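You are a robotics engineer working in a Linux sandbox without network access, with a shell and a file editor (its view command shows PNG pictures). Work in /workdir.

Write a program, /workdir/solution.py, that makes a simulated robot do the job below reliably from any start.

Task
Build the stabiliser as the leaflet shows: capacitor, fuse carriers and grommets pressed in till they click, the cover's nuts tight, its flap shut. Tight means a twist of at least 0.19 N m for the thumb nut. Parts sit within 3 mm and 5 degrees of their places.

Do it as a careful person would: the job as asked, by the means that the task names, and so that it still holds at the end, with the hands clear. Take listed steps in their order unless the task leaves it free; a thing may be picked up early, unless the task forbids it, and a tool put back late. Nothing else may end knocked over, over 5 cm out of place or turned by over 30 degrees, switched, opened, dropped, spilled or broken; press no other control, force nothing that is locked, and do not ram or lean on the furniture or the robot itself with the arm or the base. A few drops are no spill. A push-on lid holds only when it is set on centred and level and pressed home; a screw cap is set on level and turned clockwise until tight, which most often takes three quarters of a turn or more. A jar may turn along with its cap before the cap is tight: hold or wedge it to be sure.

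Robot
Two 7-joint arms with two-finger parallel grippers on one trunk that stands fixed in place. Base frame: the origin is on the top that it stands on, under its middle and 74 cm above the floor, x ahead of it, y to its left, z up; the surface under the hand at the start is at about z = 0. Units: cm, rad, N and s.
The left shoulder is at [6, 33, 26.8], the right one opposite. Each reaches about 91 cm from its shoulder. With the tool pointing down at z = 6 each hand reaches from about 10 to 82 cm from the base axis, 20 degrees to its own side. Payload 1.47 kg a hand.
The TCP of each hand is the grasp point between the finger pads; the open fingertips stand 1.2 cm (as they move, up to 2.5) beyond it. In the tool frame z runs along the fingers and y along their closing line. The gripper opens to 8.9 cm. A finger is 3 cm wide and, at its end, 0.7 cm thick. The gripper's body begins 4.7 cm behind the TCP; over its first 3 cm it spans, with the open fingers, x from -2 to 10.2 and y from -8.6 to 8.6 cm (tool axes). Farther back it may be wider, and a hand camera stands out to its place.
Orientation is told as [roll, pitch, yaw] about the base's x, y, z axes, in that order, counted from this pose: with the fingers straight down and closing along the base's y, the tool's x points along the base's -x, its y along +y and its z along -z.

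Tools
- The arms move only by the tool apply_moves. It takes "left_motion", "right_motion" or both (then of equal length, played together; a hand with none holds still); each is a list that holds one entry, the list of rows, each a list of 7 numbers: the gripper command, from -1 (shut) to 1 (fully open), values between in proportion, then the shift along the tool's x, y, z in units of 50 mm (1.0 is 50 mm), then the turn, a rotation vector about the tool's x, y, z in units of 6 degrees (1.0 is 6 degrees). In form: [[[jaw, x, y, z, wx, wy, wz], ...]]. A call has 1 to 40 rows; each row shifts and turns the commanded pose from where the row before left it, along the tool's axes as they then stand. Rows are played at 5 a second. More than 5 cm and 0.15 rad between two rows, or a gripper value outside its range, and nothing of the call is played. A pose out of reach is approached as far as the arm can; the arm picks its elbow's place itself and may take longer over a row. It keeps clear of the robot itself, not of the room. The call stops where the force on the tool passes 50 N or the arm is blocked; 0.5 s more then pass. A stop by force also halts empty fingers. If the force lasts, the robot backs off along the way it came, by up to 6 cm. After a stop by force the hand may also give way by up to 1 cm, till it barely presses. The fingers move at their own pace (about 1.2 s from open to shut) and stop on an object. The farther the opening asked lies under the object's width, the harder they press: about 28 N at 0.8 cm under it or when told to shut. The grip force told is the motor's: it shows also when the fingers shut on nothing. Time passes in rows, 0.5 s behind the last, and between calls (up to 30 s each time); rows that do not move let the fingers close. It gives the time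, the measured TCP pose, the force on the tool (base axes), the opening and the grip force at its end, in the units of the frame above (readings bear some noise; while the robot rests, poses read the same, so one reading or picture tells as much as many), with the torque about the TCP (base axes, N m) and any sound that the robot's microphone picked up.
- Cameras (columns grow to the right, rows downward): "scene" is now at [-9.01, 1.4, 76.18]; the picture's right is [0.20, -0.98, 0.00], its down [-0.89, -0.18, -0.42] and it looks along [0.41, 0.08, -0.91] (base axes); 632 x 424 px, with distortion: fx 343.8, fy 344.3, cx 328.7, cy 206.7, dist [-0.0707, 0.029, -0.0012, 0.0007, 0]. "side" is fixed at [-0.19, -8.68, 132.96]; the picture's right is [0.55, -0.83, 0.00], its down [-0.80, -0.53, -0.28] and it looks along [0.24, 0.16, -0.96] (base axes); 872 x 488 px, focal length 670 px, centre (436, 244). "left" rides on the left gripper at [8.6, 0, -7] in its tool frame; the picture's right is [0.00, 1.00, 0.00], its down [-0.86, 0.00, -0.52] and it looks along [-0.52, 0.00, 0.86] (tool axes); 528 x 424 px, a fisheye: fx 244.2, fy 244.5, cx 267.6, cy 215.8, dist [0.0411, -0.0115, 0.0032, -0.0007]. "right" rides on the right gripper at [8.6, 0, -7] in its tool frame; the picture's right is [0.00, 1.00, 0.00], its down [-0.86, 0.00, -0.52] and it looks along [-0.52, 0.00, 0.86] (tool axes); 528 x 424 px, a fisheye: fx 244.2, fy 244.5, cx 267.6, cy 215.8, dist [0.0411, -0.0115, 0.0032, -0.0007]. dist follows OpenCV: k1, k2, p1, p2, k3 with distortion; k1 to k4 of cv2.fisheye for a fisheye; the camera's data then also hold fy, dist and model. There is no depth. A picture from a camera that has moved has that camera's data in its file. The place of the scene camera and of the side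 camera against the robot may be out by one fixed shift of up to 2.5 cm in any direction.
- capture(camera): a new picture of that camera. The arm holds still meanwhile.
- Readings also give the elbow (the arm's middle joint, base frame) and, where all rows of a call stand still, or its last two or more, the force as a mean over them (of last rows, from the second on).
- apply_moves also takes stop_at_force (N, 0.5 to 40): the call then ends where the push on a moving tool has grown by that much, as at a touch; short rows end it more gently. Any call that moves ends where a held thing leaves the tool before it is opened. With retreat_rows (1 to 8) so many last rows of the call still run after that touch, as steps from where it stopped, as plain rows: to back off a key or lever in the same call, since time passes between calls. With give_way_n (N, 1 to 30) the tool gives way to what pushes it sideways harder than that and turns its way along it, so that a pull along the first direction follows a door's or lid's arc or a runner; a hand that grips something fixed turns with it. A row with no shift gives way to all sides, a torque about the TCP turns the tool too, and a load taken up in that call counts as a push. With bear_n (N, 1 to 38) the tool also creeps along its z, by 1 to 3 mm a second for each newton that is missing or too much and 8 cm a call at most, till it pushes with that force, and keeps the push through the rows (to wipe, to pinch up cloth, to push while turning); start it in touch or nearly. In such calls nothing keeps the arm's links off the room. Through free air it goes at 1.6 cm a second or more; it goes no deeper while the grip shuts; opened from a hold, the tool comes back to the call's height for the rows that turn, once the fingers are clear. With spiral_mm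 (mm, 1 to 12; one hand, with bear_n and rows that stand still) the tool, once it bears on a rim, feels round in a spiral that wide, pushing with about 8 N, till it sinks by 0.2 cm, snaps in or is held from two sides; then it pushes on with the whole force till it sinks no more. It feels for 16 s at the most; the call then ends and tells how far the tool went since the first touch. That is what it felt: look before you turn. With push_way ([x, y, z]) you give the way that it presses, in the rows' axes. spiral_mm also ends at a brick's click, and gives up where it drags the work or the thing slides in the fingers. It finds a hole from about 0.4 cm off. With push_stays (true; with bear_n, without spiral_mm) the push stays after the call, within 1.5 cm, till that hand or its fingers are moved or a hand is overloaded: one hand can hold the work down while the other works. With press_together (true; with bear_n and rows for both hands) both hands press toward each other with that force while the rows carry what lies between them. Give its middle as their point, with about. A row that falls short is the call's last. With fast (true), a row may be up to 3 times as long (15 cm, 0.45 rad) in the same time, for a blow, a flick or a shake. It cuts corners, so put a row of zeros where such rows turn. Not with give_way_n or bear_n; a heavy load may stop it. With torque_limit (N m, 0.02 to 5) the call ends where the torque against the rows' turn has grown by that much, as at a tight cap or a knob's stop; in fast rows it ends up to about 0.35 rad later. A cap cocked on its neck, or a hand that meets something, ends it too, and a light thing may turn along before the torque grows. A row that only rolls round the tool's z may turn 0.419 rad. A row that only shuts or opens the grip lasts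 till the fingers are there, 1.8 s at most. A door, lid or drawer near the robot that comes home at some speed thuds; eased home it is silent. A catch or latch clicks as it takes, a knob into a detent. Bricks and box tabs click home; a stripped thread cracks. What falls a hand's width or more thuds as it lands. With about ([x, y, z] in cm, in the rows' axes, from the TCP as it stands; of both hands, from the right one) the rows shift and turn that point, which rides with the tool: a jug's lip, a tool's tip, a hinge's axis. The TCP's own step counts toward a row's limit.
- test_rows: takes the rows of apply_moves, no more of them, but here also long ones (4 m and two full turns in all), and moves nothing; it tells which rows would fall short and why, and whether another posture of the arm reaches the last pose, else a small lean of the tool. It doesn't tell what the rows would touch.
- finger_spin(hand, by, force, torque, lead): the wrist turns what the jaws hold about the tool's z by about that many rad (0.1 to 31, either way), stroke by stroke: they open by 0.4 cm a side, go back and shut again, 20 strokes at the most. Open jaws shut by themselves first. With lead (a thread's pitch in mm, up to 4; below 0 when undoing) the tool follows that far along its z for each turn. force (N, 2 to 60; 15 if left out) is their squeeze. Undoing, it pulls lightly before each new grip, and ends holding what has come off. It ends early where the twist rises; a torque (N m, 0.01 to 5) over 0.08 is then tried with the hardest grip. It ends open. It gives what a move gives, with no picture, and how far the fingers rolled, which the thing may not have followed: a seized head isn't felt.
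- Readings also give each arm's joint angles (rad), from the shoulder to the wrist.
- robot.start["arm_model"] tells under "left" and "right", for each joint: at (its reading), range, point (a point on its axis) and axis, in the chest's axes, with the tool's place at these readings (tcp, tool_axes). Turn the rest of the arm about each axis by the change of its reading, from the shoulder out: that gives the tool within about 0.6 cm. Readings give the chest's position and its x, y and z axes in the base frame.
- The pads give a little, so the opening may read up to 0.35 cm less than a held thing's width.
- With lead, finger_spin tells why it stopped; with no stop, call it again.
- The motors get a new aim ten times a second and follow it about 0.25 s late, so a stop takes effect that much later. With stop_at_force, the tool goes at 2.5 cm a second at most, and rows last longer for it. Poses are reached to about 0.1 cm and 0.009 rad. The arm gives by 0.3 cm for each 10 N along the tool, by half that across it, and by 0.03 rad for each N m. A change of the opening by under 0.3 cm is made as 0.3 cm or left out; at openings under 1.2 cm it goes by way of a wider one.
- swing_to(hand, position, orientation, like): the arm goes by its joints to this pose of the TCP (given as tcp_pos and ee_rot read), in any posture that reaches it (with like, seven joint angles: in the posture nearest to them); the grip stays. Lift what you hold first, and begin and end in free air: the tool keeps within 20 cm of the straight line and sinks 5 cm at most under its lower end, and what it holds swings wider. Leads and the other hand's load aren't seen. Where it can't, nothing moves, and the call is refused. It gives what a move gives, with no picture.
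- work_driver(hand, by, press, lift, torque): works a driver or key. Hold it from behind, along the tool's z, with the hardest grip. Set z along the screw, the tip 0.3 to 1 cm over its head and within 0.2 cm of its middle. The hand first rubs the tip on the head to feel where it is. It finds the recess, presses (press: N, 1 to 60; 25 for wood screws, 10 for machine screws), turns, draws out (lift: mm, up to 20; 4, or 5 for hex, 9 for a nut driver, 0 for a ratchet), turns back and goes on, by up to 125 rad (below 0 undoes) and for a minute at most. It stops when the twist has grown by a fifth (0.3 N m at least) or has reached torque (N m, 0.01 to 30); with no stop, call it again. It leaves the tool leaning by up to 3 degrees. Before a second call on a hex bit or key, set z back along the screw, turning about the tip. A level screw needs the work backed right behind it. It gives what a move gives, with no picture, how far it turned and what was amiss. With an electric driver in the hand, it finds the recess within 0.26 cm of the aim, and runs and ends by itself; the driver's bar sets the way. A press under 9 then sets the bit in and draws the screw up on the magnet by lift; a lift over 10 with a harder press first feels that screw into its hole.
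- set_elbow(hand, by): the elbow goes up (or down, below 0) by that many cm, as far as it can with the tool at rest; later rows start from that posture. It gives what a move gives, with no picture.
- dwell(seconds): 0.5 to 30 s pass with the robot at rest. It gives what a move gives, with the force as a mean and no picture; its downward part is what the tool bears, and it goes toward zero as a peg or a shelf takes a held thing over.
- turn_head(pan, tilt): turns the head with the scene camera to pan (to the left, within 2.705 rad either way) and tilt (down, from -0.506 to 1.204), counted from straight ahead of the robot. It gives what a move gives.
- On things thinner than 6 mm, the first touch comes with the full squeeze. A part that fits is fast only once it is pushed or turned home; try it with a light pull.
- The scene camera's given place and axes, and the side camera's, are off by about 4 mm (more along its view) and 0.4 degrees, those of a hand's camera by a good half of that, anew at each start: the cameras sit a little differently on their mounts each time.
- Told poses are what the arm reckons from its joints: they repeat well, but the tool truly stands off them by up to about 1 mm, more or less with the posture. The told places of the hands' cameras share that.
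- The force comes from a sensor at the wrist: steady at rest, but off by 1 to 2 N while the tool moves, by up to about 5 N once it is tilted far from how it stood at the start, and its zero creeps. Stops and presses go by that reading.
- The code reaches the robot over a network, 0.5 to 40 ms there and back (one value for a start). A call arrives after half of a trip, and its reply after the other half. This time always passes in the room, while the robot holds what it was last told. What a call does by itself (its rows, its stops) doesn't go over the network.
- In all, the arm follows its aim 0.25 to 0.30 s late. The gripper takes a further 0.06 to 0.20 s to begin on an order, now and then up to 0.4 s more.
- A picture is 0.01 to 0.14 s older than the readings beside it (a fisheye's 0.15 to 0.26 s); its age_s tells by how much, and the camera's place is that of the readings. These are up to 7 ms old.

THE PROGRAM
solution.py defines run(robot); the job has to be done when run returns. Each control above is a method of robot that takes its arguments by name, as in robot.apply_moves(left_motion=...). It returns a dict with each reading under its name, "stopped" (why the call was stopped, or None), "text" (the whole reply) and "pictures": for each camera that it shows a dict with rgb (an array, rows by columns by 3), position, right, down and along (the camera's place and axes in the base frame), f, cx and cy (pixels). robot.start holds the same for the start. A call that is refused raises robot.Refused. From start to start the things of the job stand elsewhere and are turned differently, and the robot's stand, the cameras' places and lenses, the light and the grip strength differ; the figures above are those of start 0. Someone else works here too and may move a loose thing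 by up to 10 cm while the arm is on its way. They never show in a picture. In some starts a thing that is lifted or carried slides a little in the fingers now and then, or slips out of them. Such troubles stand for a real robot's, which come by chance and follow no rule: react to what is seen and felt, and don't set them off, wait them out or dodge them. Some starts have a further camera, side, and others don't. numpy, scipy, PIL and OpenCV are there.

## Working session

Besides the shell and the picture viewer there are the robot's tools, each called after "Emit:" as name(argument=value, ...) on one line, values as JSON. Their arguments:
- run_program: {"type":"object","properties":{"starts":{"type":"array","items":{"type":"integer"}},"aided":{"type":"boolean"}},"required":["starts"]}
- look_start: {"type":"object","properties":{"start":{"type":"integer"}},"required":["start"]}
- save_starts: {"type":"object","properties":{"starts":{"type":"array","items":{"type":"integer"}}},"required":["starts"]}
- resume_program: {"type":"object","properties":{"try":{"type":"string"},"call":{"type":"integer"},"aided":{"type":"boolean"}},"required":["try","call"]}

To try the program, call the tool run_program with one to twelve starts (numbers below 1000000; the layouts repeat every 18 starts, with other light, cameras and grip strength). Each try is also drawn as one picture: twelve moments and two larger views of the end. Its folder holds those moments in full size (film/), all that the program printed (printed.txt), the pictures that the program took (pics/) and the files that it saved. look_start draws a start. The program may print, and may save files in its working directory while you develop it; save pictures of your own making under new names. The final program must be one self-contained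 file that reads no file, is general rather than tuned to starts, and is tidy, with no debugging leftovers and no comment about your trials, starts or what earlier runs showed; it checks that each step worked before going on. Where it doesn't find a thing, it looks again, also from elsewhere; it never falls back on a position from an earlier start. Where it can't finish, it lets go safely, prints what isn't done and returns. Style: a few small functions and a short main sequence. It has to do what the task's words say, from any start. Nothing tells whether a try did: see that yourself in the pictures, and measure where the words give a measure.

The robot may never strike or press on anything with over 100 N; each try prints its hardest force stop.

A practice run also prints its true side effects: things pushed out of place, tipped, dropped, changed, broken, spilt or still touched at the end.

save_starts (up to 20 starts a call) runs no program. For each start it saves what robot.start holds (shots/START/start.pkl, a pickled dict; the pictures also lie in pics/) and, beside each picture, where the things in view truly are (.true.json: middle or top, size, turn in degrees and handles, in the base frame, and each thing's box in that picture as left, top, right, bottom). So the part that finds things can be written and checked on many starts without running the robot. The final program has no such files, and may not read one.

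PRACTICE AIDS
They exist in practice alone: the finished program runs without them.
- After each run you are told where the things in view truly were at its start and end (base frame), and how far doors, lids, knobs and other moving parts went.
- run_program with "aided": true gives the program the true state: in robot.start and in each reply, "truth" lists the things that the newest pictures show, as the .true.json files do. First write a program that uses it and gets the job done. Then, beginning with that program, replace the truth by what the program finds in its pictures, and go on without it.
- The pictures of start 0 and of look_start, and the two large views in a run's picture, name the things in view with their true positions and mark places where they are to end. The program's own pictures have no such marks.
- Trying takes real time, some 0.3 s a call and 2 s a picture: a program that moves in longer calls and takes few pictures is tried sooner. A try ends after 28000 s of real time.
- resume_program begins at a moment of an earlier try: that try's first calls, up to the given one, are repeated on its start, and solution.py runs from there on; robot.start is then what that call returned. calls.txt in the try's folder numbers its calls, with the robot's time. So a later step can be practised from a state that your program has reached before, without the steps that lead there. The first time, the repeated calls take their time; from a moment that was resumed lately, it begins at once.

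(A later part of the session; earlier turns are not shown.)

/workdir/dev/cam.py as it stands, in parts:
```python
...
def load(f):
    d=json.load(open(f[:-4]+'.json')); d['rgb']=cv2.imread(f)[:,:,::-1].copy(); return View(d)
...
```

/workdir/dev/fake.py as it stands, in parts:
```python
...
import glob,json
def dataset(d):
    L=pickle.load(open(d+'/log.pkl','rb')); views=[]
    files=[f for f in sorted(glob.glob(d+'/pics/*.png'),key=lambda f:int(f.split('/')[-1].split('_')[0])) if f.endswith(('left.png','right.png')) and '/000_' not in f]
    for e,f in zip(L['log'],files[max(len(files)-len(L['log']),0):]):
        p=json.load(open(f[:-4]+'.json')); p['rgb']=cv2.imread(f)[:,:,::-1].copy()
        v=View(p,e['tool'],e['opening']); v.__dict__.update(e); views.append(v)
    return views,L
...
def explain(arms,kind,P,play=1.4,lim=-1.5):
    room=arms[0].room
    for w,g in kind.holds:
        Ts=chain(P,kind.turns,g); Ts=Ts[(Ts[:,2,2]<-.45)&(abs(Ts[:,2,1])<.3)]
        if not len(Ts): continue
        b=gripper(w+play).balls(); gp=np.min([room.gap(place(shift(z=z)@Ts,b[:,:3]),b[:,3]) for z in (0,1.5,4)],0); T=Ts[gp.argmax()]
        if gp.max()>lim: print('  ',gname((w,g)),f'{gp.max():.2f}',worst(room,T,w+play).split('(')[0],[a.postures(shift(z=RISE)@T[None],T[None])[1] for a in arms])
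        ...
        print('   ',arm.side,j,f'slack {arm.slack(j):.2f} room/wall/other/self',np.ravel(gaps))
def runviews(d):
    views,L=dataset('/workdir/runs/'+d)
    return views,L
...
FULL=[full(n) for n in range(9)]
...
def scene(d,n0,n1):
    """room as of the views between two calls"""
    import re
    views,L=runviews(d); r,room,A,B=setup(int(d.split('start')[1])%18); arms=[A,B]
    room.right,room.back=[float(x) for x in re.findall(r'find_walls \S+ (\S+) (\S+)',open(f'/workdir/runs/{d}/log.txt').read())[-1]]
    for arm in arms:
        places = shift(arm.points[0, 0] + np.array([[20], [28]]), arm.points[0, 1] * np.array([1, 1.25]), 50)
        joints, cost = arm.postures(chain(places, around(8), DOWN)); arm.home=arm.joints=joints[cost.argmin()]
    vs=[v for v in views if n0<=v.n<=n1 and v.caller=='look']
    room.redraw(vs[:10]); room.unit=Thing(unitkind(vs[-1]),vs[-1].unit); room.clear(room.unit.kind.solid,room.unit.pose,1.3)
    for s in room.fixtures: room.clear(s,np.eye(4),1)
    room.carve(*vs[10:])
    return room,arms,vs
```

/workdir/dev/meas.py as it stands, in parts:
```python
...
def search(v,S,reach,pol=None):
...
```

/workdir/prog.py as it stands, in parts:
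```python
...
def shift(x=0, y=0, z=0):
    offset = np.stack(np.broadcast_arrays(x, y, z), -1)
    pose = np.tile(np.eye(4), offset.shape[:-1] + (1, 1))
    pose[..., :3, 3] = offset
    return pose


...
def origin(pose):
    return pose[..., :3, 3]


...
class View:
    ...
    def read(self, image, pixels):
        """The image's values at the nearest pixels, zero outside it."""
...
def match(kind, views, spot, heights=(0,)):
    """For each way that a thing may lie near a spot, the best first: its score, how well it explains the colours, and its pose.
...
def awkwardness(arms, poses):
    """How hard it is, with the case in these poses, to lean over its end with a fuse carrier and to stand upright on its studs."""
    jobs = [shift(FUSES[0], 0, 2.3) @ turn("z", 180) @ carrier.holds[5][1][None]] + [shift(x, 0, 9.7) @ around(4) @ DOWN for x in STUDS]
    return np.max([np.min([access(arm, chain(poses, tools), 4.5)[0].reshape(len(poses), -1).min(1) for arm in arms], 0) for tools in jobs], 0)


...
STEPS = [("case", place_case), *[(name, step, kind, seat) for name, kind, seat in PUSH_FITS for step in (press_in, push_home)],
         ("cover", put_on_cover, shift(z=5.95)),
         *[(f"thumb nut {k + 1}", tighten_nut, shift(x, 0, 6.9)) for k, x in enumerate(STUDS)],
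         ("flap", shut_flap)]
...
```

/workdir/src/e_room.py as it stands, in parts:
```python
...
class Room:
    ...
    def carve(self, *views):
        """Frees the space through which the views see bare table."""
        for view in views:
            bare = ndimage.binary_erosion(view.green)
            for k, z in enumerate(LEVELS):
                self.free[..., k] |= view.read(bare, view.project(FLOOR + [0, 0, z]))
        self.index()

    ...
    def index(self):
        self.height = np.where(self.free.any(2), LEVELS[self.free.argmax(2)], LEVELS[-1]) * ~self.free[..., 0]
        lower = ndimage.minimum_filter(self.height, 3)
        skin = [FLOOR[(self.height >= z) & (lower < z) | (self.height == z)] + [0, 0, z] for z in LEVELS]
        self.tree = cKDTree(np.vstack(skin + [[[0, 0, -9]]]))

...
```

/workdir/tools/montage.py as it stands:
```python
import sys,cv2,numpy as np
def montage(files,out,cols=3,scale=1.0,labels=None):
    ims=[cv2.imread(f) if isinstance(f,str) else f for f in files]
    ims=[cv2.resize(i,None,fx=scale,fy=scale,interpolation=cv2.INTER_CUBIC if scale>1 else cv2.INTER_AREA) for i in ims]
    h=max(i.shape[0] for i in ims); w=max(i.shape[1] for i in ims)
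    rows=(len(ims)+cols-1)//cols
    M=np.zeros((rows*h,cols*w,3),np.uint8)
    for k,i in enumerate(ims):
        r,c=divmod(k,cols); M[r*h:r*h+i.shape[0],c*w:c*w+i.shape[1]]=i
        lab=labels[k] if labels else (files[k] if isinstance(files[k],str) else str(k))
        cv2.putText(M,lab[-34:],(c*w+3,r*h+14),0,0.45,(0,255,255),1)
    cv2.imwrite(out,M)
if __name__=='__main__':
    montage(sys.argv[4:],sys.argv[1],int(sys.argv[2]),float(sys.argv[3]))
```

Emit:
run_program(starts=[1,7,8,11,12,14,16,17], aided=true)

```text
start 1: the program ran to its end; ended at 1052 s after 619 calls; force stops 0; side effects: none; picture: runs/023_start1/film.png
truly, at the start (base frame, cm): stabiliser case middle [25.0, 11.9, 4.1], turned 56.0 degrees; painted cover middle [47.2, -28.6, 2.1], turned 139.0 degrees; capacitor middle [31.6, 33.3, 2.3], turned -72.0 degrees; fuse carrier middle [43.1, 8.2, 1.0], turned 51.0 degrees; fuse carrier middle [36.7, 4.9, 1.0], turned -4.0 degrees; cable grommet middle [6.2, 19.9, 1.2], turned 73.0 degrees; cable grommet middle [42.3, 40.4, 1.2], turned 170.0 degrees; thumb nut middle [43.0, -3.8, 0.7], turned -87.0 degrees; thumb nut middle [51.7, -2.3, 0.7], turned -95.0 degrees; leaflet middle [64.7, 13.9, 13.3], turned -89.0 degrees; punch holder middle [45.1, 55.0, 2.8], turned -90.0 degrees; stripper plate middle [35.6, 50.0, 0.5], turned -90.0 degrees; die plate middle [26.6, 50.0, 0.7], turned -90.0 degrees; leaflet middle [62.5, 70.0, 13.3], turned -90.0 degrees; fuse flap middle [53.6, -29.0, 4.4], turned to 114.1 degrees (shut 0.0, open 110.0)
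truly, at the end (base frame, cm): stabiliser case middle [25.0, 11.9, 4.1], turned 56.0 degrees; painted cover middle [47.2, -28.6, 2.1], turned 139.0 degrees; capacitor middle [27.7, 18.3, 3.1], turned -27.0 degrees; fuse carrier middle [23.9, 10.1, 4.1], turned 56.0 degrees; fuse carrier middle [21.7, 6.8, 4.1], turned 56.0 degrees; cable grommet middle [28.6, 11.1, 2.0], turned 149.0 degrees; cable grommet middle [29.9, 10.4, 4.5], turned 56.0 degrees; thumb nut middle [43.0, -3.8, 0.7], turned -87.0 degrees; thumb nut middle [51.7, -2.3, 0.7], turned -95.0 degrees
truly, parts that move: fuse flap turns from 0 (shut) to 110 (open) degrees: 114.1 at the start, 114.1 to 114.1 on the way, 114.1 at the end

start 7: the program ran to its end; ended at 1398 s after 594 calls; force stops 0; side effects: none; picture: runs/023_start7/film.png
truly, at the start (base frame, cm): stabiliser case middle [31.2, 0.5, 4.1], turned -102.0 degrees; painted cover middle [47.3, -33.5, 2.1], turned 92.0 degrees; capacitor middle [16.4, 11.5, 2.3], turned -85.0 degrees; fuse carrier middle [24.7, 29.6, 1.0], turned -75.0 degrees; fuse carrier middle [27.9, 14.5, 1.0], turned -129.0 degrees; cable grommet middle [34.8, 27.1, 1.2], turned -28.0 degrees; cable grommet middle [17.0, 21.6, 1.2], turned -102.0 degrees; thumb nut middle [44.3, -9.8, 0.7], turned 75.0 degrees; thumb nut middle [47.2, -15.2, 0.7], turned 37.0 degrees; stripper plate middle [35.6, 45.0, 0.5], turned -90.0 degrees; punch holder middle [45.1, 50.0, 2.8], turned -90.0 degrees; die plate middle [26.6, 45.0, 0.7], turned -90.0 degrees; leaflet middle [63.2, 7.5, 13.3], turned -86.0 degrees; fuse flap middle [51.5, -38.4, 4.4], turned to 114.1 degrees (shut 0.0, open 110.0)
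truly, at the end (base frame, cm): stabiliser case middle [31.2, 0.5, 4.1], turned -104.0 degrees; painted cover middle [31.1, 0.6, 8.0], turned 166.0 degrees; capacitor middle [30.9, -6.5, 3.1], turned 146.0 degrees; fuse carrier middle [32.6, 6.4, 4.1], turned 76.0 degrees; fuse carrier middle [31.6, 2.5, 4.1], turned -104.0 degrees; cable grommet middle [26.1, 0.3, 4.5], turned 76.0 degrees; cable grommet middle [25.0, -4.2, 4.5], turned 76.0 degrees; thumb nut middle [33.4, 9.8, 7.6], turned -15.0 degrees; thumb nut middle [28.9, -8.9, 7.6], turned 15.0 degrees
truly, parts that move: fuse flap turns from 0 (shut) to 110 (open) degrees: 114.1 at the start, -0 to 115 on the way, -0 at the end

start 8: the program ran to its end; ended at 3012 s after 1542 calls; force stops 0; side effects: none; picture: runs/023_start8/film.png
truly, at the start (base frame, cm): stabiliser case middle [24.3, 1.1, 4.1], turned -10.0 degrees; painted cover middle [54.9, -40.2, 2.1], turned 47.0 degrees; capacitor middle [13.5, -11.7, 2.3], turned -85.0 degrees; fuse carrier middle [36.3, 14.0, 1.0], turned 9.0 degrees; fuse carrier middle [34.7, -13.2, 1.0], turned 13.0 degrees; cable grommet middle [29.0, 14.9, 1.2], turned 129.0 degrees; cable grommet middle [43.0, 30.3, 1.2], turned -134.0 degrees; thumb nut middle [43.4, -15.1, 0.7], turned 150.0 degrees; thumb nut middle [58.0, -33.2, 0.7], turned -171.0 degrees; leaflet middle [60.5, 10.9, 13.3], turned -92.0 degrees; fuse flap middle [54.4, -46.6, 4.4], turned to 114.1 degrees (shut 0.0, open 110.0); stripper plate middle [35.6, 40.0, 0.5], turned -90.0 degrees; die plate middle [26.6, 40.0, 0.7], turned -90.0 degrees; punch holder middle [45.1, 45.0, 2.8], turned -90.0 degrees
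truly, at the end (base frame, cm): stabiliser case middle [28.3, 1.0, 4.1], turned -33.0 degrees; painted cover middle [54.9, -40.2, 2.1], turned 47.0 degrees; capacitor middle [34.8, -1.6, 3.1], turned 17.0 degrees; fuse carrier middle [22.4, 5.8, 5.7], turned -29.0 degrees; fuse carrier middle [26.6, 2.2, 4.1], turned -33.0 degrees; cable grommet middle [29.0, 14.9, 1.2], turned 129.0 degrees; cable grommet middle [43.0, 30.3, 1.2], turned -134.0 degrees; thumb nut middle [43.4, -15.1, 0.7], turned 150.0 degrees; thumb nut middle [58.0, -33.2, 0.7], turned -171.0 degrees
truly, parts that move: fuse flap turns from 0 (shut) to 110 (open) degrees: 114.1 at the start, 114.1 to 114.1 on the way, 114.1 at the end

start 11: the program ran to its end; ended at 1843 s after 1026 calls; force stops 0; side effects: stab fuse is still touched; picture: runs/023_start11/film.png
truly, at the start (base frame, cm): stabiliser case middle [31.9, 8.6, 4.1], turned 81.0 degrees; painted cover middle [35.9, -38.8, 3.1], turned 47.0 degrees; capacitor middle [19.8, 14.5, 2.3], turned 110.0 degrees; fuse carrier middle [21.1, -8.0, 1.0], turned -175.0 degrees; fuse carrier middle [30.7, -8.5, 1.0], turned -2.0 degrees; cable grommet middle [16.1, 4.3, 1.2], turned 103.0 degrees; cable grommet middle [17.9, -0.1, 1.2], turned 138.0 degrees; thumb nut middle [44.0, -10.8, 0.7], turned 22.0 degrees; thumb nut middle [43.2, -19.7, 0.7], turned -7.0 degrees; leaflet middle [59.2, 3.8, 13.3], turned -88.0 degrees; fuse flap middle [35.3, -45.4, 4.8], turned to 115.0 degrees (shut 0.0, open 110.0); stripper plate middle [35.6, 40.0, 0.5], turned -90.0 degrees
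truly, at the end (base frame, cm): stabiliser case middle [31.9, 8.6, 4.1], turned 81.0 degrees; painted cover middle [35.9, -38.8, 3.1], turned 47.0 degrees; capacitor middle [31.6, 15.5, 3.1], turned -135.0 degrees; fuse carrier middle [34.4, 33.4, 46.6], turned -137.0 degrees; fuse carrier middle [31.6, 6.5, 4.1], turned 81.0 degrees; cable grommet middle [16.1, 4.3, 1.2], turned 103.0 degrees; cable grommet middle [17.9, -0.1, 1.2], turned 138.0 degrees; thumb nut middle [44.0, -10.8, 0.7], turned 22.0 degrees; thumb nut middle [43.2, -19.7, 0.7], turned -7.0 degrees
truly, parts that move: fuse flap turns from 0 (shut) to 110 (open) degrees: 115 at the start, 115 to 115 on the way, 115 at the end

start 12: the program ran to its end; ended at 1445 s after 730 calls; force stops 0; side effects: none; picture: runs/023_start12/film.png
truly, at the start (base frame, cm): stabiliser case middle [32.5, 6.6, 4.1], turned -97.0 degrees; painted cover middle [31.1, -32.5, 3.3], turned 102.0 degrees; capacitor middle [42.2, 1.5, 2.3], turned -19.0 degrees; fuse carrier middle [40.5, 24.6, 1.0], turned -108.0 degrees; fuse carrier middle [51.3, 22.3, 1.0], turned -16.0 degrees; cable grommet middle [32.6, -8.4, 1.2], turned -80.0 degrees; cable grommet middle [18.9, 14.4, 1.2], turned 131.0 degrees; thumb nut middle [47.8, 5.0, 0.7], turned 32.0 degrees; thumb nut middle [41.2, -13.0, 0.7], turned 99.0 degrees; leaflet middle [66.8, 6.2, 13.3], turned -86.0 degrees; punch holder middle [45.1, 45.0, 2.8], turned -90.0 degrees; fuse flap middle [36.0, -36.1, 6.1], turned to 109.9 degrees (shut 0.0, open 110.0); stripper plate middle [35.6, 40.0, 0.5], turned -90.0 degrees; die plate middle [26.6, 40.0, 0.7], turned -90.0 degrees
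truly, at the end (base frame, cm): stabiliser case middle [26.1, 12.4, 4.1], turned -96.0 degrees; painted cover middle [31.1, -32.5, 3.3], turned 102.0 degrees; capacitor middle [26.8, 5.5, 3.1], turned -65.0 degrees; fuse carrier middle [21.7, -11.9, 1.0], turned -134.0 degrees; fuse carrier middle [24.6, 14.4, 4.4], turned -6.0 degrees; cable grommet middle [32.6, -8.4, 1.2], turned -80.0 degrees; cable grommet middle [18.9, 14.4, 1.2], turned 131.0 degrees; thumb nut middle [47.8, 5.0, 0.7], turned 32.0 degrees; thumb nut middle [41.2, -13.0, 0.7], turned 99.0 degrees; fuse flap middle [36.0, -36.1, 6.1], turned to 109.9 degrees (shut 0.0, open 110.0)
truly, parts that move: fuse flap turns from 0 (shut) to 110 (open) degrees: 109.9 at the start, 109.9 to 109.9 on the way, 109.9 at the end

start 14: the program ran to its end; ended at 1570 s after 898 calls; force stops 0; side effects: none; picture: runs/023_start14/film.png
truly, at the start (base frame, cm): stabiliser case middle [20.4, -11.1, 4.1], turned 4.0 degrees; painted cover middle [33.1, -38.1, 2.9], turned 92.0 degrees; capacitor middle [37.3, 5.8, 2.3], turned -100.0 degrees; fuse carrier middle [45.0, 32.5, 1.0], turned 46.0 degrees; fuse carrier middle [16.7, 10.1, 1.0], turned 13.0 degrees; cable grommet middle [25.7, 9.5, 1.2], turned 164.0 degrees; cable grommet middle [32.4, 5.1, 1.2], turned 140.0 degrees; thumb nut middle [49.2, -26.1, 0.7], turned -33.0 degrees; thumb nut middle [43.6, -10.6, 0.7], turned -23.0 degrees; leaflet middle [60.7, -1.5, 13.3], turned -92.0 degrees; fuse flap middle [37.3, -43.3, 4.4], turned to 115.0 degrees (shut 0.0, open 110.0)
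truly, at the end (base frame, cm): stabiliser case middle [28.2, -6.9, 4.1], turned 4.0 degrees; painted cover middle [33.1, -38.1, 2.9], turned 92.0 degrees; capacitor middle [34.9, -5.0, 3.1], turned -127.0 degrees; fuse carrier middle [22.2, -7.3, 4.1], turned -176.0 degrees; fuse carrier middle [26.1, -7.0, 4.1], turned 4.0 degrees; cable grommet middle [30.0, -11.7, 4.5], turned -176.0 degrees; cable grommet middle [27.9, -10.3, 2.0], turned -97.0 degrees; thumb nut middle [49.2, -26.1, 0.7], turned -33.0 degrees; thumb nut middle [43.6, -10.6, 0.7], turned -23.0 degrees
truly, parts that move: fuse flap turns from 0 (shut) to 110 (open) degrees: 115 at the start, 115 to 115 on the way, 115 at the end

start 16: the program ran to its end; ended at 2827 s after 1450 calls; force stops 0; side effects: none; picture: runs/023_start16/film.png
truly, at the start (base frame, cm): stabiliser case middle [24.8, -12.5, 4.1], turned -14.0 degrees; painted cover middle [26.9, -38.1, 2.6], turned 86.0 degrees; capacitor middle [26.2, 2.1, 2.3], turned 155.0 degrees; fuse carrier middle [29.9, 16.1, 1.0], turned -79.0 degrees; fuse carrier middle [16.3, 14.8, 1.0], turned 18.0 degrees; cable grommet middle [38.4, 19.1, 1.2], turned -87.0 degrees; cable grommet middle [48.2, -20.6, 1.2], turned -63.0 degrees; thumb nut middle [46.0, -43.0, 0.7], turned -61.0 degrees; thumb nut middle [43.9, -22.4, 0.7], turned 14.0 degrees; fuse flap middle [30.5, -43.4, 5.0], turned to 115.0 degrees (shut 0.0, open 110.0); leaflet middle [65.0, -9.4, 13.3], turned -83.0 degrees; stripper plate middle [35.6, 30.0, 0.5], turned -90.0 degrees; punch holder middle [45.1, 35.0, 2.8], turned -90.0 degrees; die plate middle [26.6, 30.0, 0.7], turned -90.0 degrees
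truly, at the end (base frame, cm): stabiliser case middle [24.7, -12.5, 4.1], turned -14.0 degrees; painted cover middle [26.9, -38.1, 2.6], turned 86.0 degrees; capacitor middle [31.7, -12.8, 3.1], turned 151.0 degrees; fuse carrier middle [29.0, 4.0, 1.0], turned 30.0 degrees; fuse carrier middle [22.7, -12.0, 4.2], turned -14.0 degrees; cable grommet middle [38.4, 19.1, 1.2], turned -87.0 degrees; cable grommet middle [48.2, -20.6, 1.2], turned -63.0 degrees; thumb nut middle [46.0, -43.0, 0.7], turned -61.0 degrees; thumb nut middle [43.9, -22.4, 0.7], turned 14.0 degrees
truly, parts that move: fuse flap turns from 0 (shut) to 110 (open) degrees: 115 at the start, 115 to 115 on the way, 115 at the end

start 17: the program ran to its end; ended at 1247 s after 661 calls; force stops 0; side effects: none; picture: runs/023_start17/film.png
truly, at the start (base frame, cm): stabiliser case middle [34.8, -12.6, 4.1], turned -92.0 degrees; painted cover middle [31.2, -44.5, 2.8], turned 108.0 degrees; capacitor middle [25.8, 3.3, 2.3], turned 39.0 degrees; fuse carrier middle [25.1, -9.4, 1.0], turned -43.0 degrees; fuse carrier middle [3.9, 23.9, 1.0], turned 90.0 degrees; cable grommet middle [11.9, 0.9, 1.2], turned 128.0 degrees; cable grommet middle [35.4, 5.3, 1.2], turned -49.0 degrees; thumb nut middle [0.8, -18.7, 0.7], turned 101.0 degrees; thumb nut middle [28.8, -39.0, 0.7], turned 162.0 degrees; leaflet middle [56.1, 0.9, 13.3], turned -96.0 degrees; fuse flap middle [36.7, -48.3, 4.4], turned to 115.0 degrees (shut 0.0, open 110.0)
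truly, at the end (base frame, cm): stabiliser case middle [34.7, -12.6, 4.1], turned -92.0 degrees; painted cover middle [31.2, -44.5, 2.8], turned 108.0 degrees; capacitor middle [35.9, -19.4, 3.1], turned 134.0 degrees; fuse carrier middle [34.8, -10.5, 4.1], turned 88.0 degrees; fuse carrier middle [3.9, 23.9, 1.0], turned 90.0 degrees; cable grommet middle [11.9, 0.9, 1.2], turned 128.0 degrees; cable grommet middle [35.4, 5.3, 1.2], turned -49.0 degrees; thumb nut middle [0.8, -18.7, 0.7], turned 101.0 degrees; thumb nut middle [28.8, -39.0, 0.7], turned 162.0 degrees
truly, parts that move: fuse flap turns from 0 (shut) to 110 (open) degrees: 115 at the start, 115 to 115 on the way, 115 at the end
```

```bash
cd /workdir && tools/lg 023 520
```

```text
#### 023_start1
place_case  call 4
press_in capacitor call 63;o 1.95 s0.64 +
press_in fuse carrier call 88;o 1.17 s0.53 +
press_in fuse carrier call 135;o 0.62 +
press_in grommet call 175;!nw x6;REF it found no way there; no x7;DROP u=1.0
o 1.40 +
press_in grommet call 284;incase [-4.1  -2.55  5.3 ];snatch inf;!NoWay no arm can get there<first_of x2;incase [6.58 0.32 5.96];snatch 3.2;!the fingers missed the grommet<pick;!NoWay no arm can get there<first_of;incase [-4.5   2.98  4.66];snatch inf;!NoWay no arm can get there<first_of x2;snatch 4.1;!the fingers missed the grommet<pick;incase [ 6.47 -0.09  6.  ];snatch 3.0;!the grommet has moved<pick;incase [ 0.97 -2.19  4.39];snatch inf;!NoWay no arm can get there<first_of;incase [ 0.34 -0.96  4.51];snatch inf;!N

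#### 023_start11
place_case  call 4
press_in capacitor call 61;!the fingers missed the capacitor<pick;DROP u=0.85
incase [-7.04 -2.78  7.28];snatch 3.5;!the fingers missed the capacitor<pick;incase [ 5.71 -2.13  3.28];snatch 6.8;o 0.65 +
press_in fuse carrier call 266;REF it found no way there; no;o 1.12 s0.54 +
push_home fuse carrier call 317
press_in fuse carrier call 325;!nw;!NoWay no arm can get there<first_of;!nw;!NoWay no arm can get there<first_of;!nw;!NoWay no arm can get there<first_of;!nw;!NoWay no arm can get there<first_of;snatch 4.1;snatch 3.7 x5;snatch 3.8;!no grip suits the fuse carrier<fetch;o 0.31 +
push_home fuse carrier call 702;!the fuse carrier does not snap in<push_home x8;Stopped at the fuse carrier 2: the fuse carrier does not snap in. Not done: fuse carrier 2, grommet 1, grommet 2, cover, thumb nut 1, thumb nut 2, flap.;== END call 1026;

#### 023_start12
place_case  call 4
press_in capacitor call 61;DROP u=1.0
incase [8.38 3.3  5.69];snatch 5.2;!the part slipped out of the fingers<take;incase [6.35 0.32 4.14];snatch 5.2;o 0.27 +
press_in fuse carrier call 219;DROP u=1.0
!the part slipped out of the fingers<take;o 3.25 s3.21 -;o 3.24 s3.23 -;o 3.23 s3.19 -;!the fuse carrier does not go in<offer;!the part slipped out of the fingers<take;snatch 4.3;!the part slipped out of the fingers<take;o 3.16 s3.17 -;o 3.17 s3.15 - x2;!the fuse carrier does not go in<offer;o 3.07 s3.07 -;o 3.08 s3.05 -;o 3.08 s3.04 -;!the fuse carrier does not go in<offer;REF it found no way there; no;o 3.73 s3.73 -;o 3.75 s3.72 -;o 3.72 s3.71 -;!the fuse carrier does not go in<offer;Stopped at the fuse carrier 1

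#### 023_start14
place_case  call 4
press_in capacitor call 105;incase none;!no capacitor is to be seen<find;o 0.20 +
press_in fuse carrier call 194;o 0.90 s0.32 +
press_in fuse carrier call 238;o 1.11 s0.46 +
press_in grommet call 287;DROP u=1.0
snatch 1.5 x2;snatch 1.6;snatch 1.4;snatch 1.5 x2;snatch 1.6;!no grip suits the grommet<fetch;o 2.61 x1.15 +
press_in grommet call 524;incase [-0.55 -2.7   4.21];snatch inf;!NoWay no arm can get there<first_of;incase [-0.11 -2.54  4.42];snatch inf;!NoWay no arm can get there<first_of;incase [ 0.51 -2.48  3.43];snatch inf;!NoWay no arm can get there<first_of;incase [ 0.1  -1.46  5.18];snatch 4.4;!the fingers missed the grommet<pick;incase [-4.22  2.69  4.74];snatch inf;!NoWay no arm can get there<first_of;!nw;incase [-0.25 -2.77  4.55];snatch inf;!NoWay no arm can get there<first_of;!nw x2;incase [-0.57 -2.87  4.15];snatch

#### 023_start16
place_case  call 4
press_in capacitor call 61;o 1.30 s0.41 +
push_home capacitor call 90
press_in fuse carrier call 100;DROP u=0.0
o 1.13 s0.51 +
press_in fuse carrier call 194;snatch 3.9;snatch 3.7 x3;snatch 3.8;snatch 3.7;snatch 3.8;!no grip suits the fuse carrier<fetch;snatch 3.7;snatch 3.6;snatch 3.7 x2;snatch 3.9;snatch 3.7;snatch 3.6;!no grip suits the fuse carrier<fetch;snatch 3.8 x3;snatch 3.7 x2;snatch 3.8;snatch 3.6;!no grip suits the fuse carrier<fetch;snatch 3.7;snatch 3.8;snatch 3.7 x2;snatch 3.6;snatch 3.7;snatch 3.8;!no grip suits the fuse carrier<fetch;snatch 3.8;snatch 3.7 x2;snatch 3.8;snatch 3.6;snatch 3.7 x2;!no grip suits the fuse carrie

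#### 023_start17
place_case  call 4
press_in capacitor call 62;o 1.27 s0.10 +
press_in fuse carrier call 87;!the fingers missed the fuse carrier<pick;DROP u=0.0
!the part slipped out of the fingers<take;o 0.56 +
press_in fuse carrier call 292;!nw x2;snatch inf;!NoWay no arm can get there<first_of;!nw x11;!NoWay no arm can get there<first_of;incase none;!nw x2;!no fuse carrier is to be seen<find;!nw x10;!NoWay no arm can get there<first_of;incase none;!no fuse carrier is to be seen<find;!nw x7;snatch inf;!NoWay no arm can get there<first_of;!nw x12;snatch inf;!NoWay no arm can get there<first_of;!nw x12;!NoWay no arm can get there<first_of;incase none;!no fuse carrier is to be seen<find;!nw x10;!NoWay no arm can get there<f

#### 023_start7
place_case  call 4
press_in capacitor call 59;o 1.19 s-0.28 +
press_in fuse carrier call 86;DROP u=0.0
snatch 4.1;o 0.54 +
press_in fuse carrier call 194;o 0.60 +
press_in grommet call 217;DROP u=0.3
!the part slipped out of the fingers<take;o 1.41 +
press_in grommet call 342;DROP u=0.7
!the fingers met something<pick;o 3.29 y3.25 y3.25 y3.25 -;o 3.36 y0.88 +
put_on_cover  call 470;o 1.52 s-0.24 +
tighten_nut  call 493;o 1.19 s0.29 +
tighten_nut  call 555;o 1.27 s0.45 +
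shut_flap  call 583;== END call 594;

#### 023_start8
place_case  call 4
press_in capacitor call 102;DROP u=0.3
incase [-6.76  0.31  8.61];snatch 3.1;!the fingers missed the capacitor<pick;snatch 4.2;snatch 3.7;o 1.43 s0.15 +
press_in fuse carrier call 285;DROP u=1.0
o 3.09 s3.06 -;o 3.08 s3.10 -;o 3.09 s3.08 -;!the fuse carrier does not go in<offer;o 3.13 s3.10 -;o 3.11 s3.11 -;o 3.12 s3.09 -;!the fuse carrier does not go in<offer;o 3.07 s3.06 -;o 3.06 s3.03 -;o 3.04 s3.04 -;!the fuse carrier does not go in<offer;!NoWay no arm can get there<first_of;snatch inf;!NoWay no arm can get there<first_of;incase [-1.96 -1.72  4.42];snatch 3.9;o 0.58 +
press_in fuse carrier call 720;snatch 8.6;!the fuse carrier has moved<pick;!nw x2;!the fuse carrier has moved<pick;!nw x10;incase [ 4.9  -2.75  2.76];snatch 5.9;snatch 2.8;snatch 2.7;snatch 2.6;snatch 2.7 x3;!no grip suits the fuse carrier<fetch;snatch 2.7;snatch 2.5;snatch 2.6;snatch 2.8;snatch 2.6;snatch 2.2 x2;!no grip suits the fuse carrier<fetch;snatch 2.4;snatch 2.1;snatch 2.2 x2;snatch 2.1;snatch 2.2 x2;!no grip suits the fuse carrier<fetch;snatch 2.4;snatch 2.2 x4;!no grip suits the fuse carrier<fetch;DROP 
!NoWay no arm can get there<first_of;incase [-7.4   1.43  5.35];snatch 3.8;!the fingers met something<pick;Stopped at the fuse carrier 2: the fingers met something. Not done: fuse carrier 2, grommet 1, grommet 2, cover, thumb nut 1, thumb nut 2, flap.;== END call 1542;
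```

```bash
cd /workdir && cat >> dev/fake.py <<'E'
import re
def calls(d,pat):
    out=[];last=0
    for l in open(f'/workdir/runs/{d}/log.txt'):
        m=re.match(r'#(\d+)',l)
        if m: last=int(m[1])
        if re.search(pat,l): out.append(last)
    return out
def surveyed(d,n):
    """scene of the last survey before call n, with the looks since"""
    s=[c for c in calls(d,'find_walls') if c<=n][-1]; views,L=runviews(d); looks=[v.n for v in views if v.n<=s and v.caller=='look'][-10:]
    return scene(d,looks[0],n)
E
cat > /tmp/a.py <<'E'
from fake import *
for d,n in (('023_start16',330),('023_start11',420),('023_start8',1000)):
    room,arms,vs=surveyed(d,n); print(d,origin(room.unit.pose),np.degrees(np.arctan2(room.unit.pose[1,0],room.unit.pose[0,0])).round(),len(room.unit.kind.solid.pieces),'wall',room.right)
    explain(arms,carrier,room.unit.pose@shift(-6.1,0,2.3),1.0,-.3)
    u=room.unit; room.unit=None; print('  awk',awkwardness(arms,u.pose[None])); room.unit=u
E
tools/py /tmp/a.py | sed 's/array//g'; grep -E "choose" runs/023_start11/log.txt | cut -c1-200 | sed -n 5,10p; grep -E "choose" runs/023_start16/log.txt | cut -c1-200 | head -5
```

```text
  choose [0.9s] 4.7 left w4.6 lean45 cam-0.7 ; 4.8 right w4.6 lean45 cam-0.7 
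  choose [0.5s] 6.3 right w4.6 lean45 cam-0.7 
  choose [0.5s] 5.7 right w4.6 lean45 cam-0.7 
  choose [0.5s] 5.7 right w4.6 lean45 cam-0.7 
  choose [0.5s] 5.8 right w4.6 lean45 cam-0.7 
  choose [0.6s] 4.4 left w4.6 lean45 cam-0.7 ; 6.0 right w4.6 lean45 cam-0.7 
  choose [1.0s] 1.3 left w2.76 lean0 cam0.0 ; 1.3 left w2.76 lean0 cam0.0 ; 1.3 right w2.76 lean0 cam0.0 ; 1.3 right w2.76 lean0 cam0.0 
  choose [2.7s] 8.9 right w4.6 lean110 cam-0.9 [27.77  5.23  0.97]; 9.0 right w4.6 lean110 cam0.9 [27.77  5.23  0.97]; 9.1 right w4.6 lean90 cam-1.0 [15.27  8.    0.97]; 9.1 right w4.6 lean90 cam1.0 [
  choose [0.8s] 5.5 right w4.6 lean35 cam-0.6 
  choose [0.9s] 5.8 right w4.6 lean35 cam-0.6 
  choose [2.6s] NONE
```

```bash
cd /workdir && cat tools/py; tools/py /tmp/a.py; echo rc $?; ls runs/023_start16 | head; ls runs/023_start16/pics | wc -l; free -m
```

```text
#!/bin/bash
cd /workdir && python tools/build.py && OMP_NUM_THREADS=1 OPENBLAS_NUM_THREADS=1 PYTHONPATH=$PYTHONPATH:dev exec python "$@"
rc 137
calls.txt
film
film.png
log.pkl
log.txt
pics
printed.txt
prog_used.py
solution.py
568
               total        used        free      shared  buff/cache   available
Mem:            3984         285        3798          13          48        3698
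Swap:              0           0           0bash:  7585 Killed                     tools/py /tmp/a.py
```

```bash
cd /workdir && python - <<'E'
s=open('dev/fake.py').read()
s=s.replace("def dataset(d):","def dataset(d,n0=0,n1=1e9):").replace("        p=json.load(open(f[:-4]+'.json')); p['rgb']","        if not n0<=e.get('n',0)<=n1: continue\n        p=json.load(open(f[:-4]+'.json')); p['rgb']")
s=s.replace("def runviews(d):\n    views,L=dataset('/workdir/runs/'+d)","def runviews(d,n0=0,n1=1e9):\n    views,L=dataset('/workdir/runs/'+d,n0,n1)")
s=s.replace("views,L=runviews(d); r,room","views,L=runviews(d,n0,n1); r,room")
s=s.replace("views,L=runviews(d); looks=[v.n for v in views if v.n<=s and v.caller=='look'][-10:]","L=pickle.load(open(f'/workdir/runs/{d}/log.pkl','rb')); looks=[e['n'] for e in L['log'] if e['n']<=s and e['caller']=='look'][-10:]")
s=s.replace("room.carve(*vs[10:])\n","room.carve(*vs[10:]); room.seated=SEATS[:[len(k.solid.pieces) for k in FULL].index(len(room.unit.kind.solid.pieces))]\n")
s+="SEATS=[(a[0] if len(a)==2 else cover if nm=='cover' else nut,a[-1]) for nm,f,*a in STEPS if a and f is not push_home]\n"
open('dev/fake.py','w').write(s)
E
tools/py /tmp/a.py | sed 's/array//g'
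```

```text
023_start16 [ 24.86 -12.51   0.  ] -14.0 27 wall -69.1
   w4.6l0 0.75 0.75 ball [-0.88 -3.42  0.72  0.62] at [ 18.97 -14.59   5.38]  [([0.19]), ([1.2])]
   w4.6l0 0.75 0.75 ball [-0.88  3.42  0.72  0.62] at [ 17.27 -14.18   5.38]  [([0.39]), ([1.41])]
   w4.6l20u 0.75 0.75 ball [-1.15 -3.15  1.79  0.35] at [18.46 -7.7   4.29]  [([1.27]), ([1.67])]
   w4.6l20d 0.75 0.75 ball [1.15 3.15 1.79 0.35] at [18.46 -7.7   4.29]  [([1.05]), ([1.44])]
   w4.6l35u 0.66 0.66 ball [-0.88  3.42 -0.58  0.62] at [22.44 -8.39  6.26]  [([0.26]), ([0.64])]
   w4.6l35d 0.65 0.65 ball [ 0.88 -3.42 -1.23  0.62] at [ 15.06 -13.64   6.79]  [([inf]), ([inf])]
   w4.6l45u 0.57 0.57 ball [-0.88  3.42 -0.58  0.62] at [22.62 -8.43  6.07]  [([0.33]), ([0.92])]
   w4.6l45d 0.36 0.36 ball [ 0.88  3.42 -1.23  0.62] at [16.43 -6.92  6.53]  [([inf]), ([inf])]
   w2l45u -0.18 -0.18 ball [0.88 2.12 1.03 0.62] at [17.04 -9.86  6.25]  [([0.74]), ([1.9])]
   w2l45d -0.18 -0.18 ball [-0.88 -2.12  1.03  0.62] at [17.04 -9.86  6.25]  [([0.9]), ([0.3])]
  awk [2.55]
023_start11 [31.79  8.63 -0.  ] 81.0 27 wall -58.7
   w4.6l0 0.75 0.75 ball [ 0.   -3.42  0.07  0.62] at [34.21  2.07  6.03]  [([0.23]), ([0.94])]
   w4.6l0 0.75 0.75 ball [0.   3.42 0.07 0.62] at [34.21  2.07  6.03]  [([0.5]), ([0.25])]
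   w4.6l20u 0.75 0.75 ball [-1.15 -3.15  1.79  0.35] at [27.52  1.86  4.28]  [([0.74]), ([1.3])]
   w4.6l20d 0.75 0.75 ball [1.15 3.15 1.79 0.35] at [27.52  1.86  4.28]  [([0.3]), ([1.55])]
   w4.6l35u 0.66 0.66 ball [-0.88  3.42 -0.58  0.62] at [27.89  5.88  6.26]  [([0.56]), ([1.29])]
   w4.6l35d 0.65 0.65 ball [ 0.88  3.42 -1.23  0.62] at [26.96  0.04  6.79]  [([0.33]), ([1.46])]
   w4.6l45u 0.57 0.57 ball [-0.88  3.42 -0.58  0.62] at [27.91  6.07  6.07]  [([0.65]), ([1.57])]
   w4.6l45d 0.36 0.36 ball [ 0.88 -3.42 -1.23  0.62] at [33.68 -1.31  6.53]  [([0.66]), ([1.28])]
   w4.6l57u -0.19 -0.19 ball [ 0.   -4.8  -2.86  1.  ] at [25.4  -1.01  7.41]  [([inf]), ([inf])]
   w4.6l57d -0.19 -0.19 ball [ 0.    4.   -2.86  1.  ] at [26.19 -1.14  7.41]  [([inf]), ([inf])]
   w2l45u -0.18 -0.18 ball [0.88 2.12 1.03 0.62] at [29.79  0.62  6.25]  [([1.57]), ([1.25])]
   w2l45d -0.18 -0.18 ball [-0.88 -2.12  1.03  0.62] at [29.79  0.62  6.25]  [([1.34]), ([1.])]
  awk [0.69]
023_start8 [28.33  0.96  0.  ] -33.0 27 wall -58.7
   w4.6l0 0.75 0.75 ball [-0.88 -3.42  0.72  0.62] at [24.36  7.63  5.38]  [([0.54]), ([0.45])]
   w4.6l0 0.75 0.75 ball [-0.88 -3.42  0.07  0.62] at [24.36  7.63  6.03]  [([0.54]), ([0.45])]
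   w4.6l20u 0.75 0.75 ball [-1.15 -3.15  1.79  0.35] at [22.55  0.96  4.28]  [([1.15]), ([0.31])]
   w4.6l20d 0.75 0.75 ball [1.15 3.15 1.79 0.35] at [22.55  0.96  4.28]  [([0.34]), ([0.53])]
   w4.6l35u 0.66 0.66 ball [-0.88 -3.42 -0.58  0.62] at [23.67 -0.09  6.26]  [([0.79]), ([0.36])]
   w4.6l35d 0.65 0.65 ball [ 0.88  3.42 -1.23  0.62] at [22.46  8.87  6.79]  [([1.97]), ([inf])]
   w4.6l45u 0.57 0.57 ball [-0.88 -3.42 -0.58  0.62] at [23.83 -0.2   6.07]  [([0.82]), ([0.38])]
   w4.6l45d 0.36 0.36 ball [ 0.88 -3.42 -1.23  0.62] at [18.49  3.28  6.53]  [([inf]), ([inf])]
   w4.6l57u -0.19 -0.19 ball [ 0.    4.8  -2.86  1.  ] at [16.89  2.68  7.41]  [([inf]), ([inf])]
   w4.6l57d -0.19 -0.19 ball [ 0.    4.8  -2.86  1.  ] at [22.13 10.72  7.41]  [([inf]), ([inf])]
   w2l45u -0.18 -0.18 ball [0.88 2.12 1.03 0.62] at [21.83  6.05  6.25]  [([0.63]), ([1.03])]
   w2l45d -0.18 -0.18 ball [-0.88 -2.12  1.03  0.62] at [21.83  6.05  6.25]  [([0.82]), ([0.32])]
  awk [1.]
```

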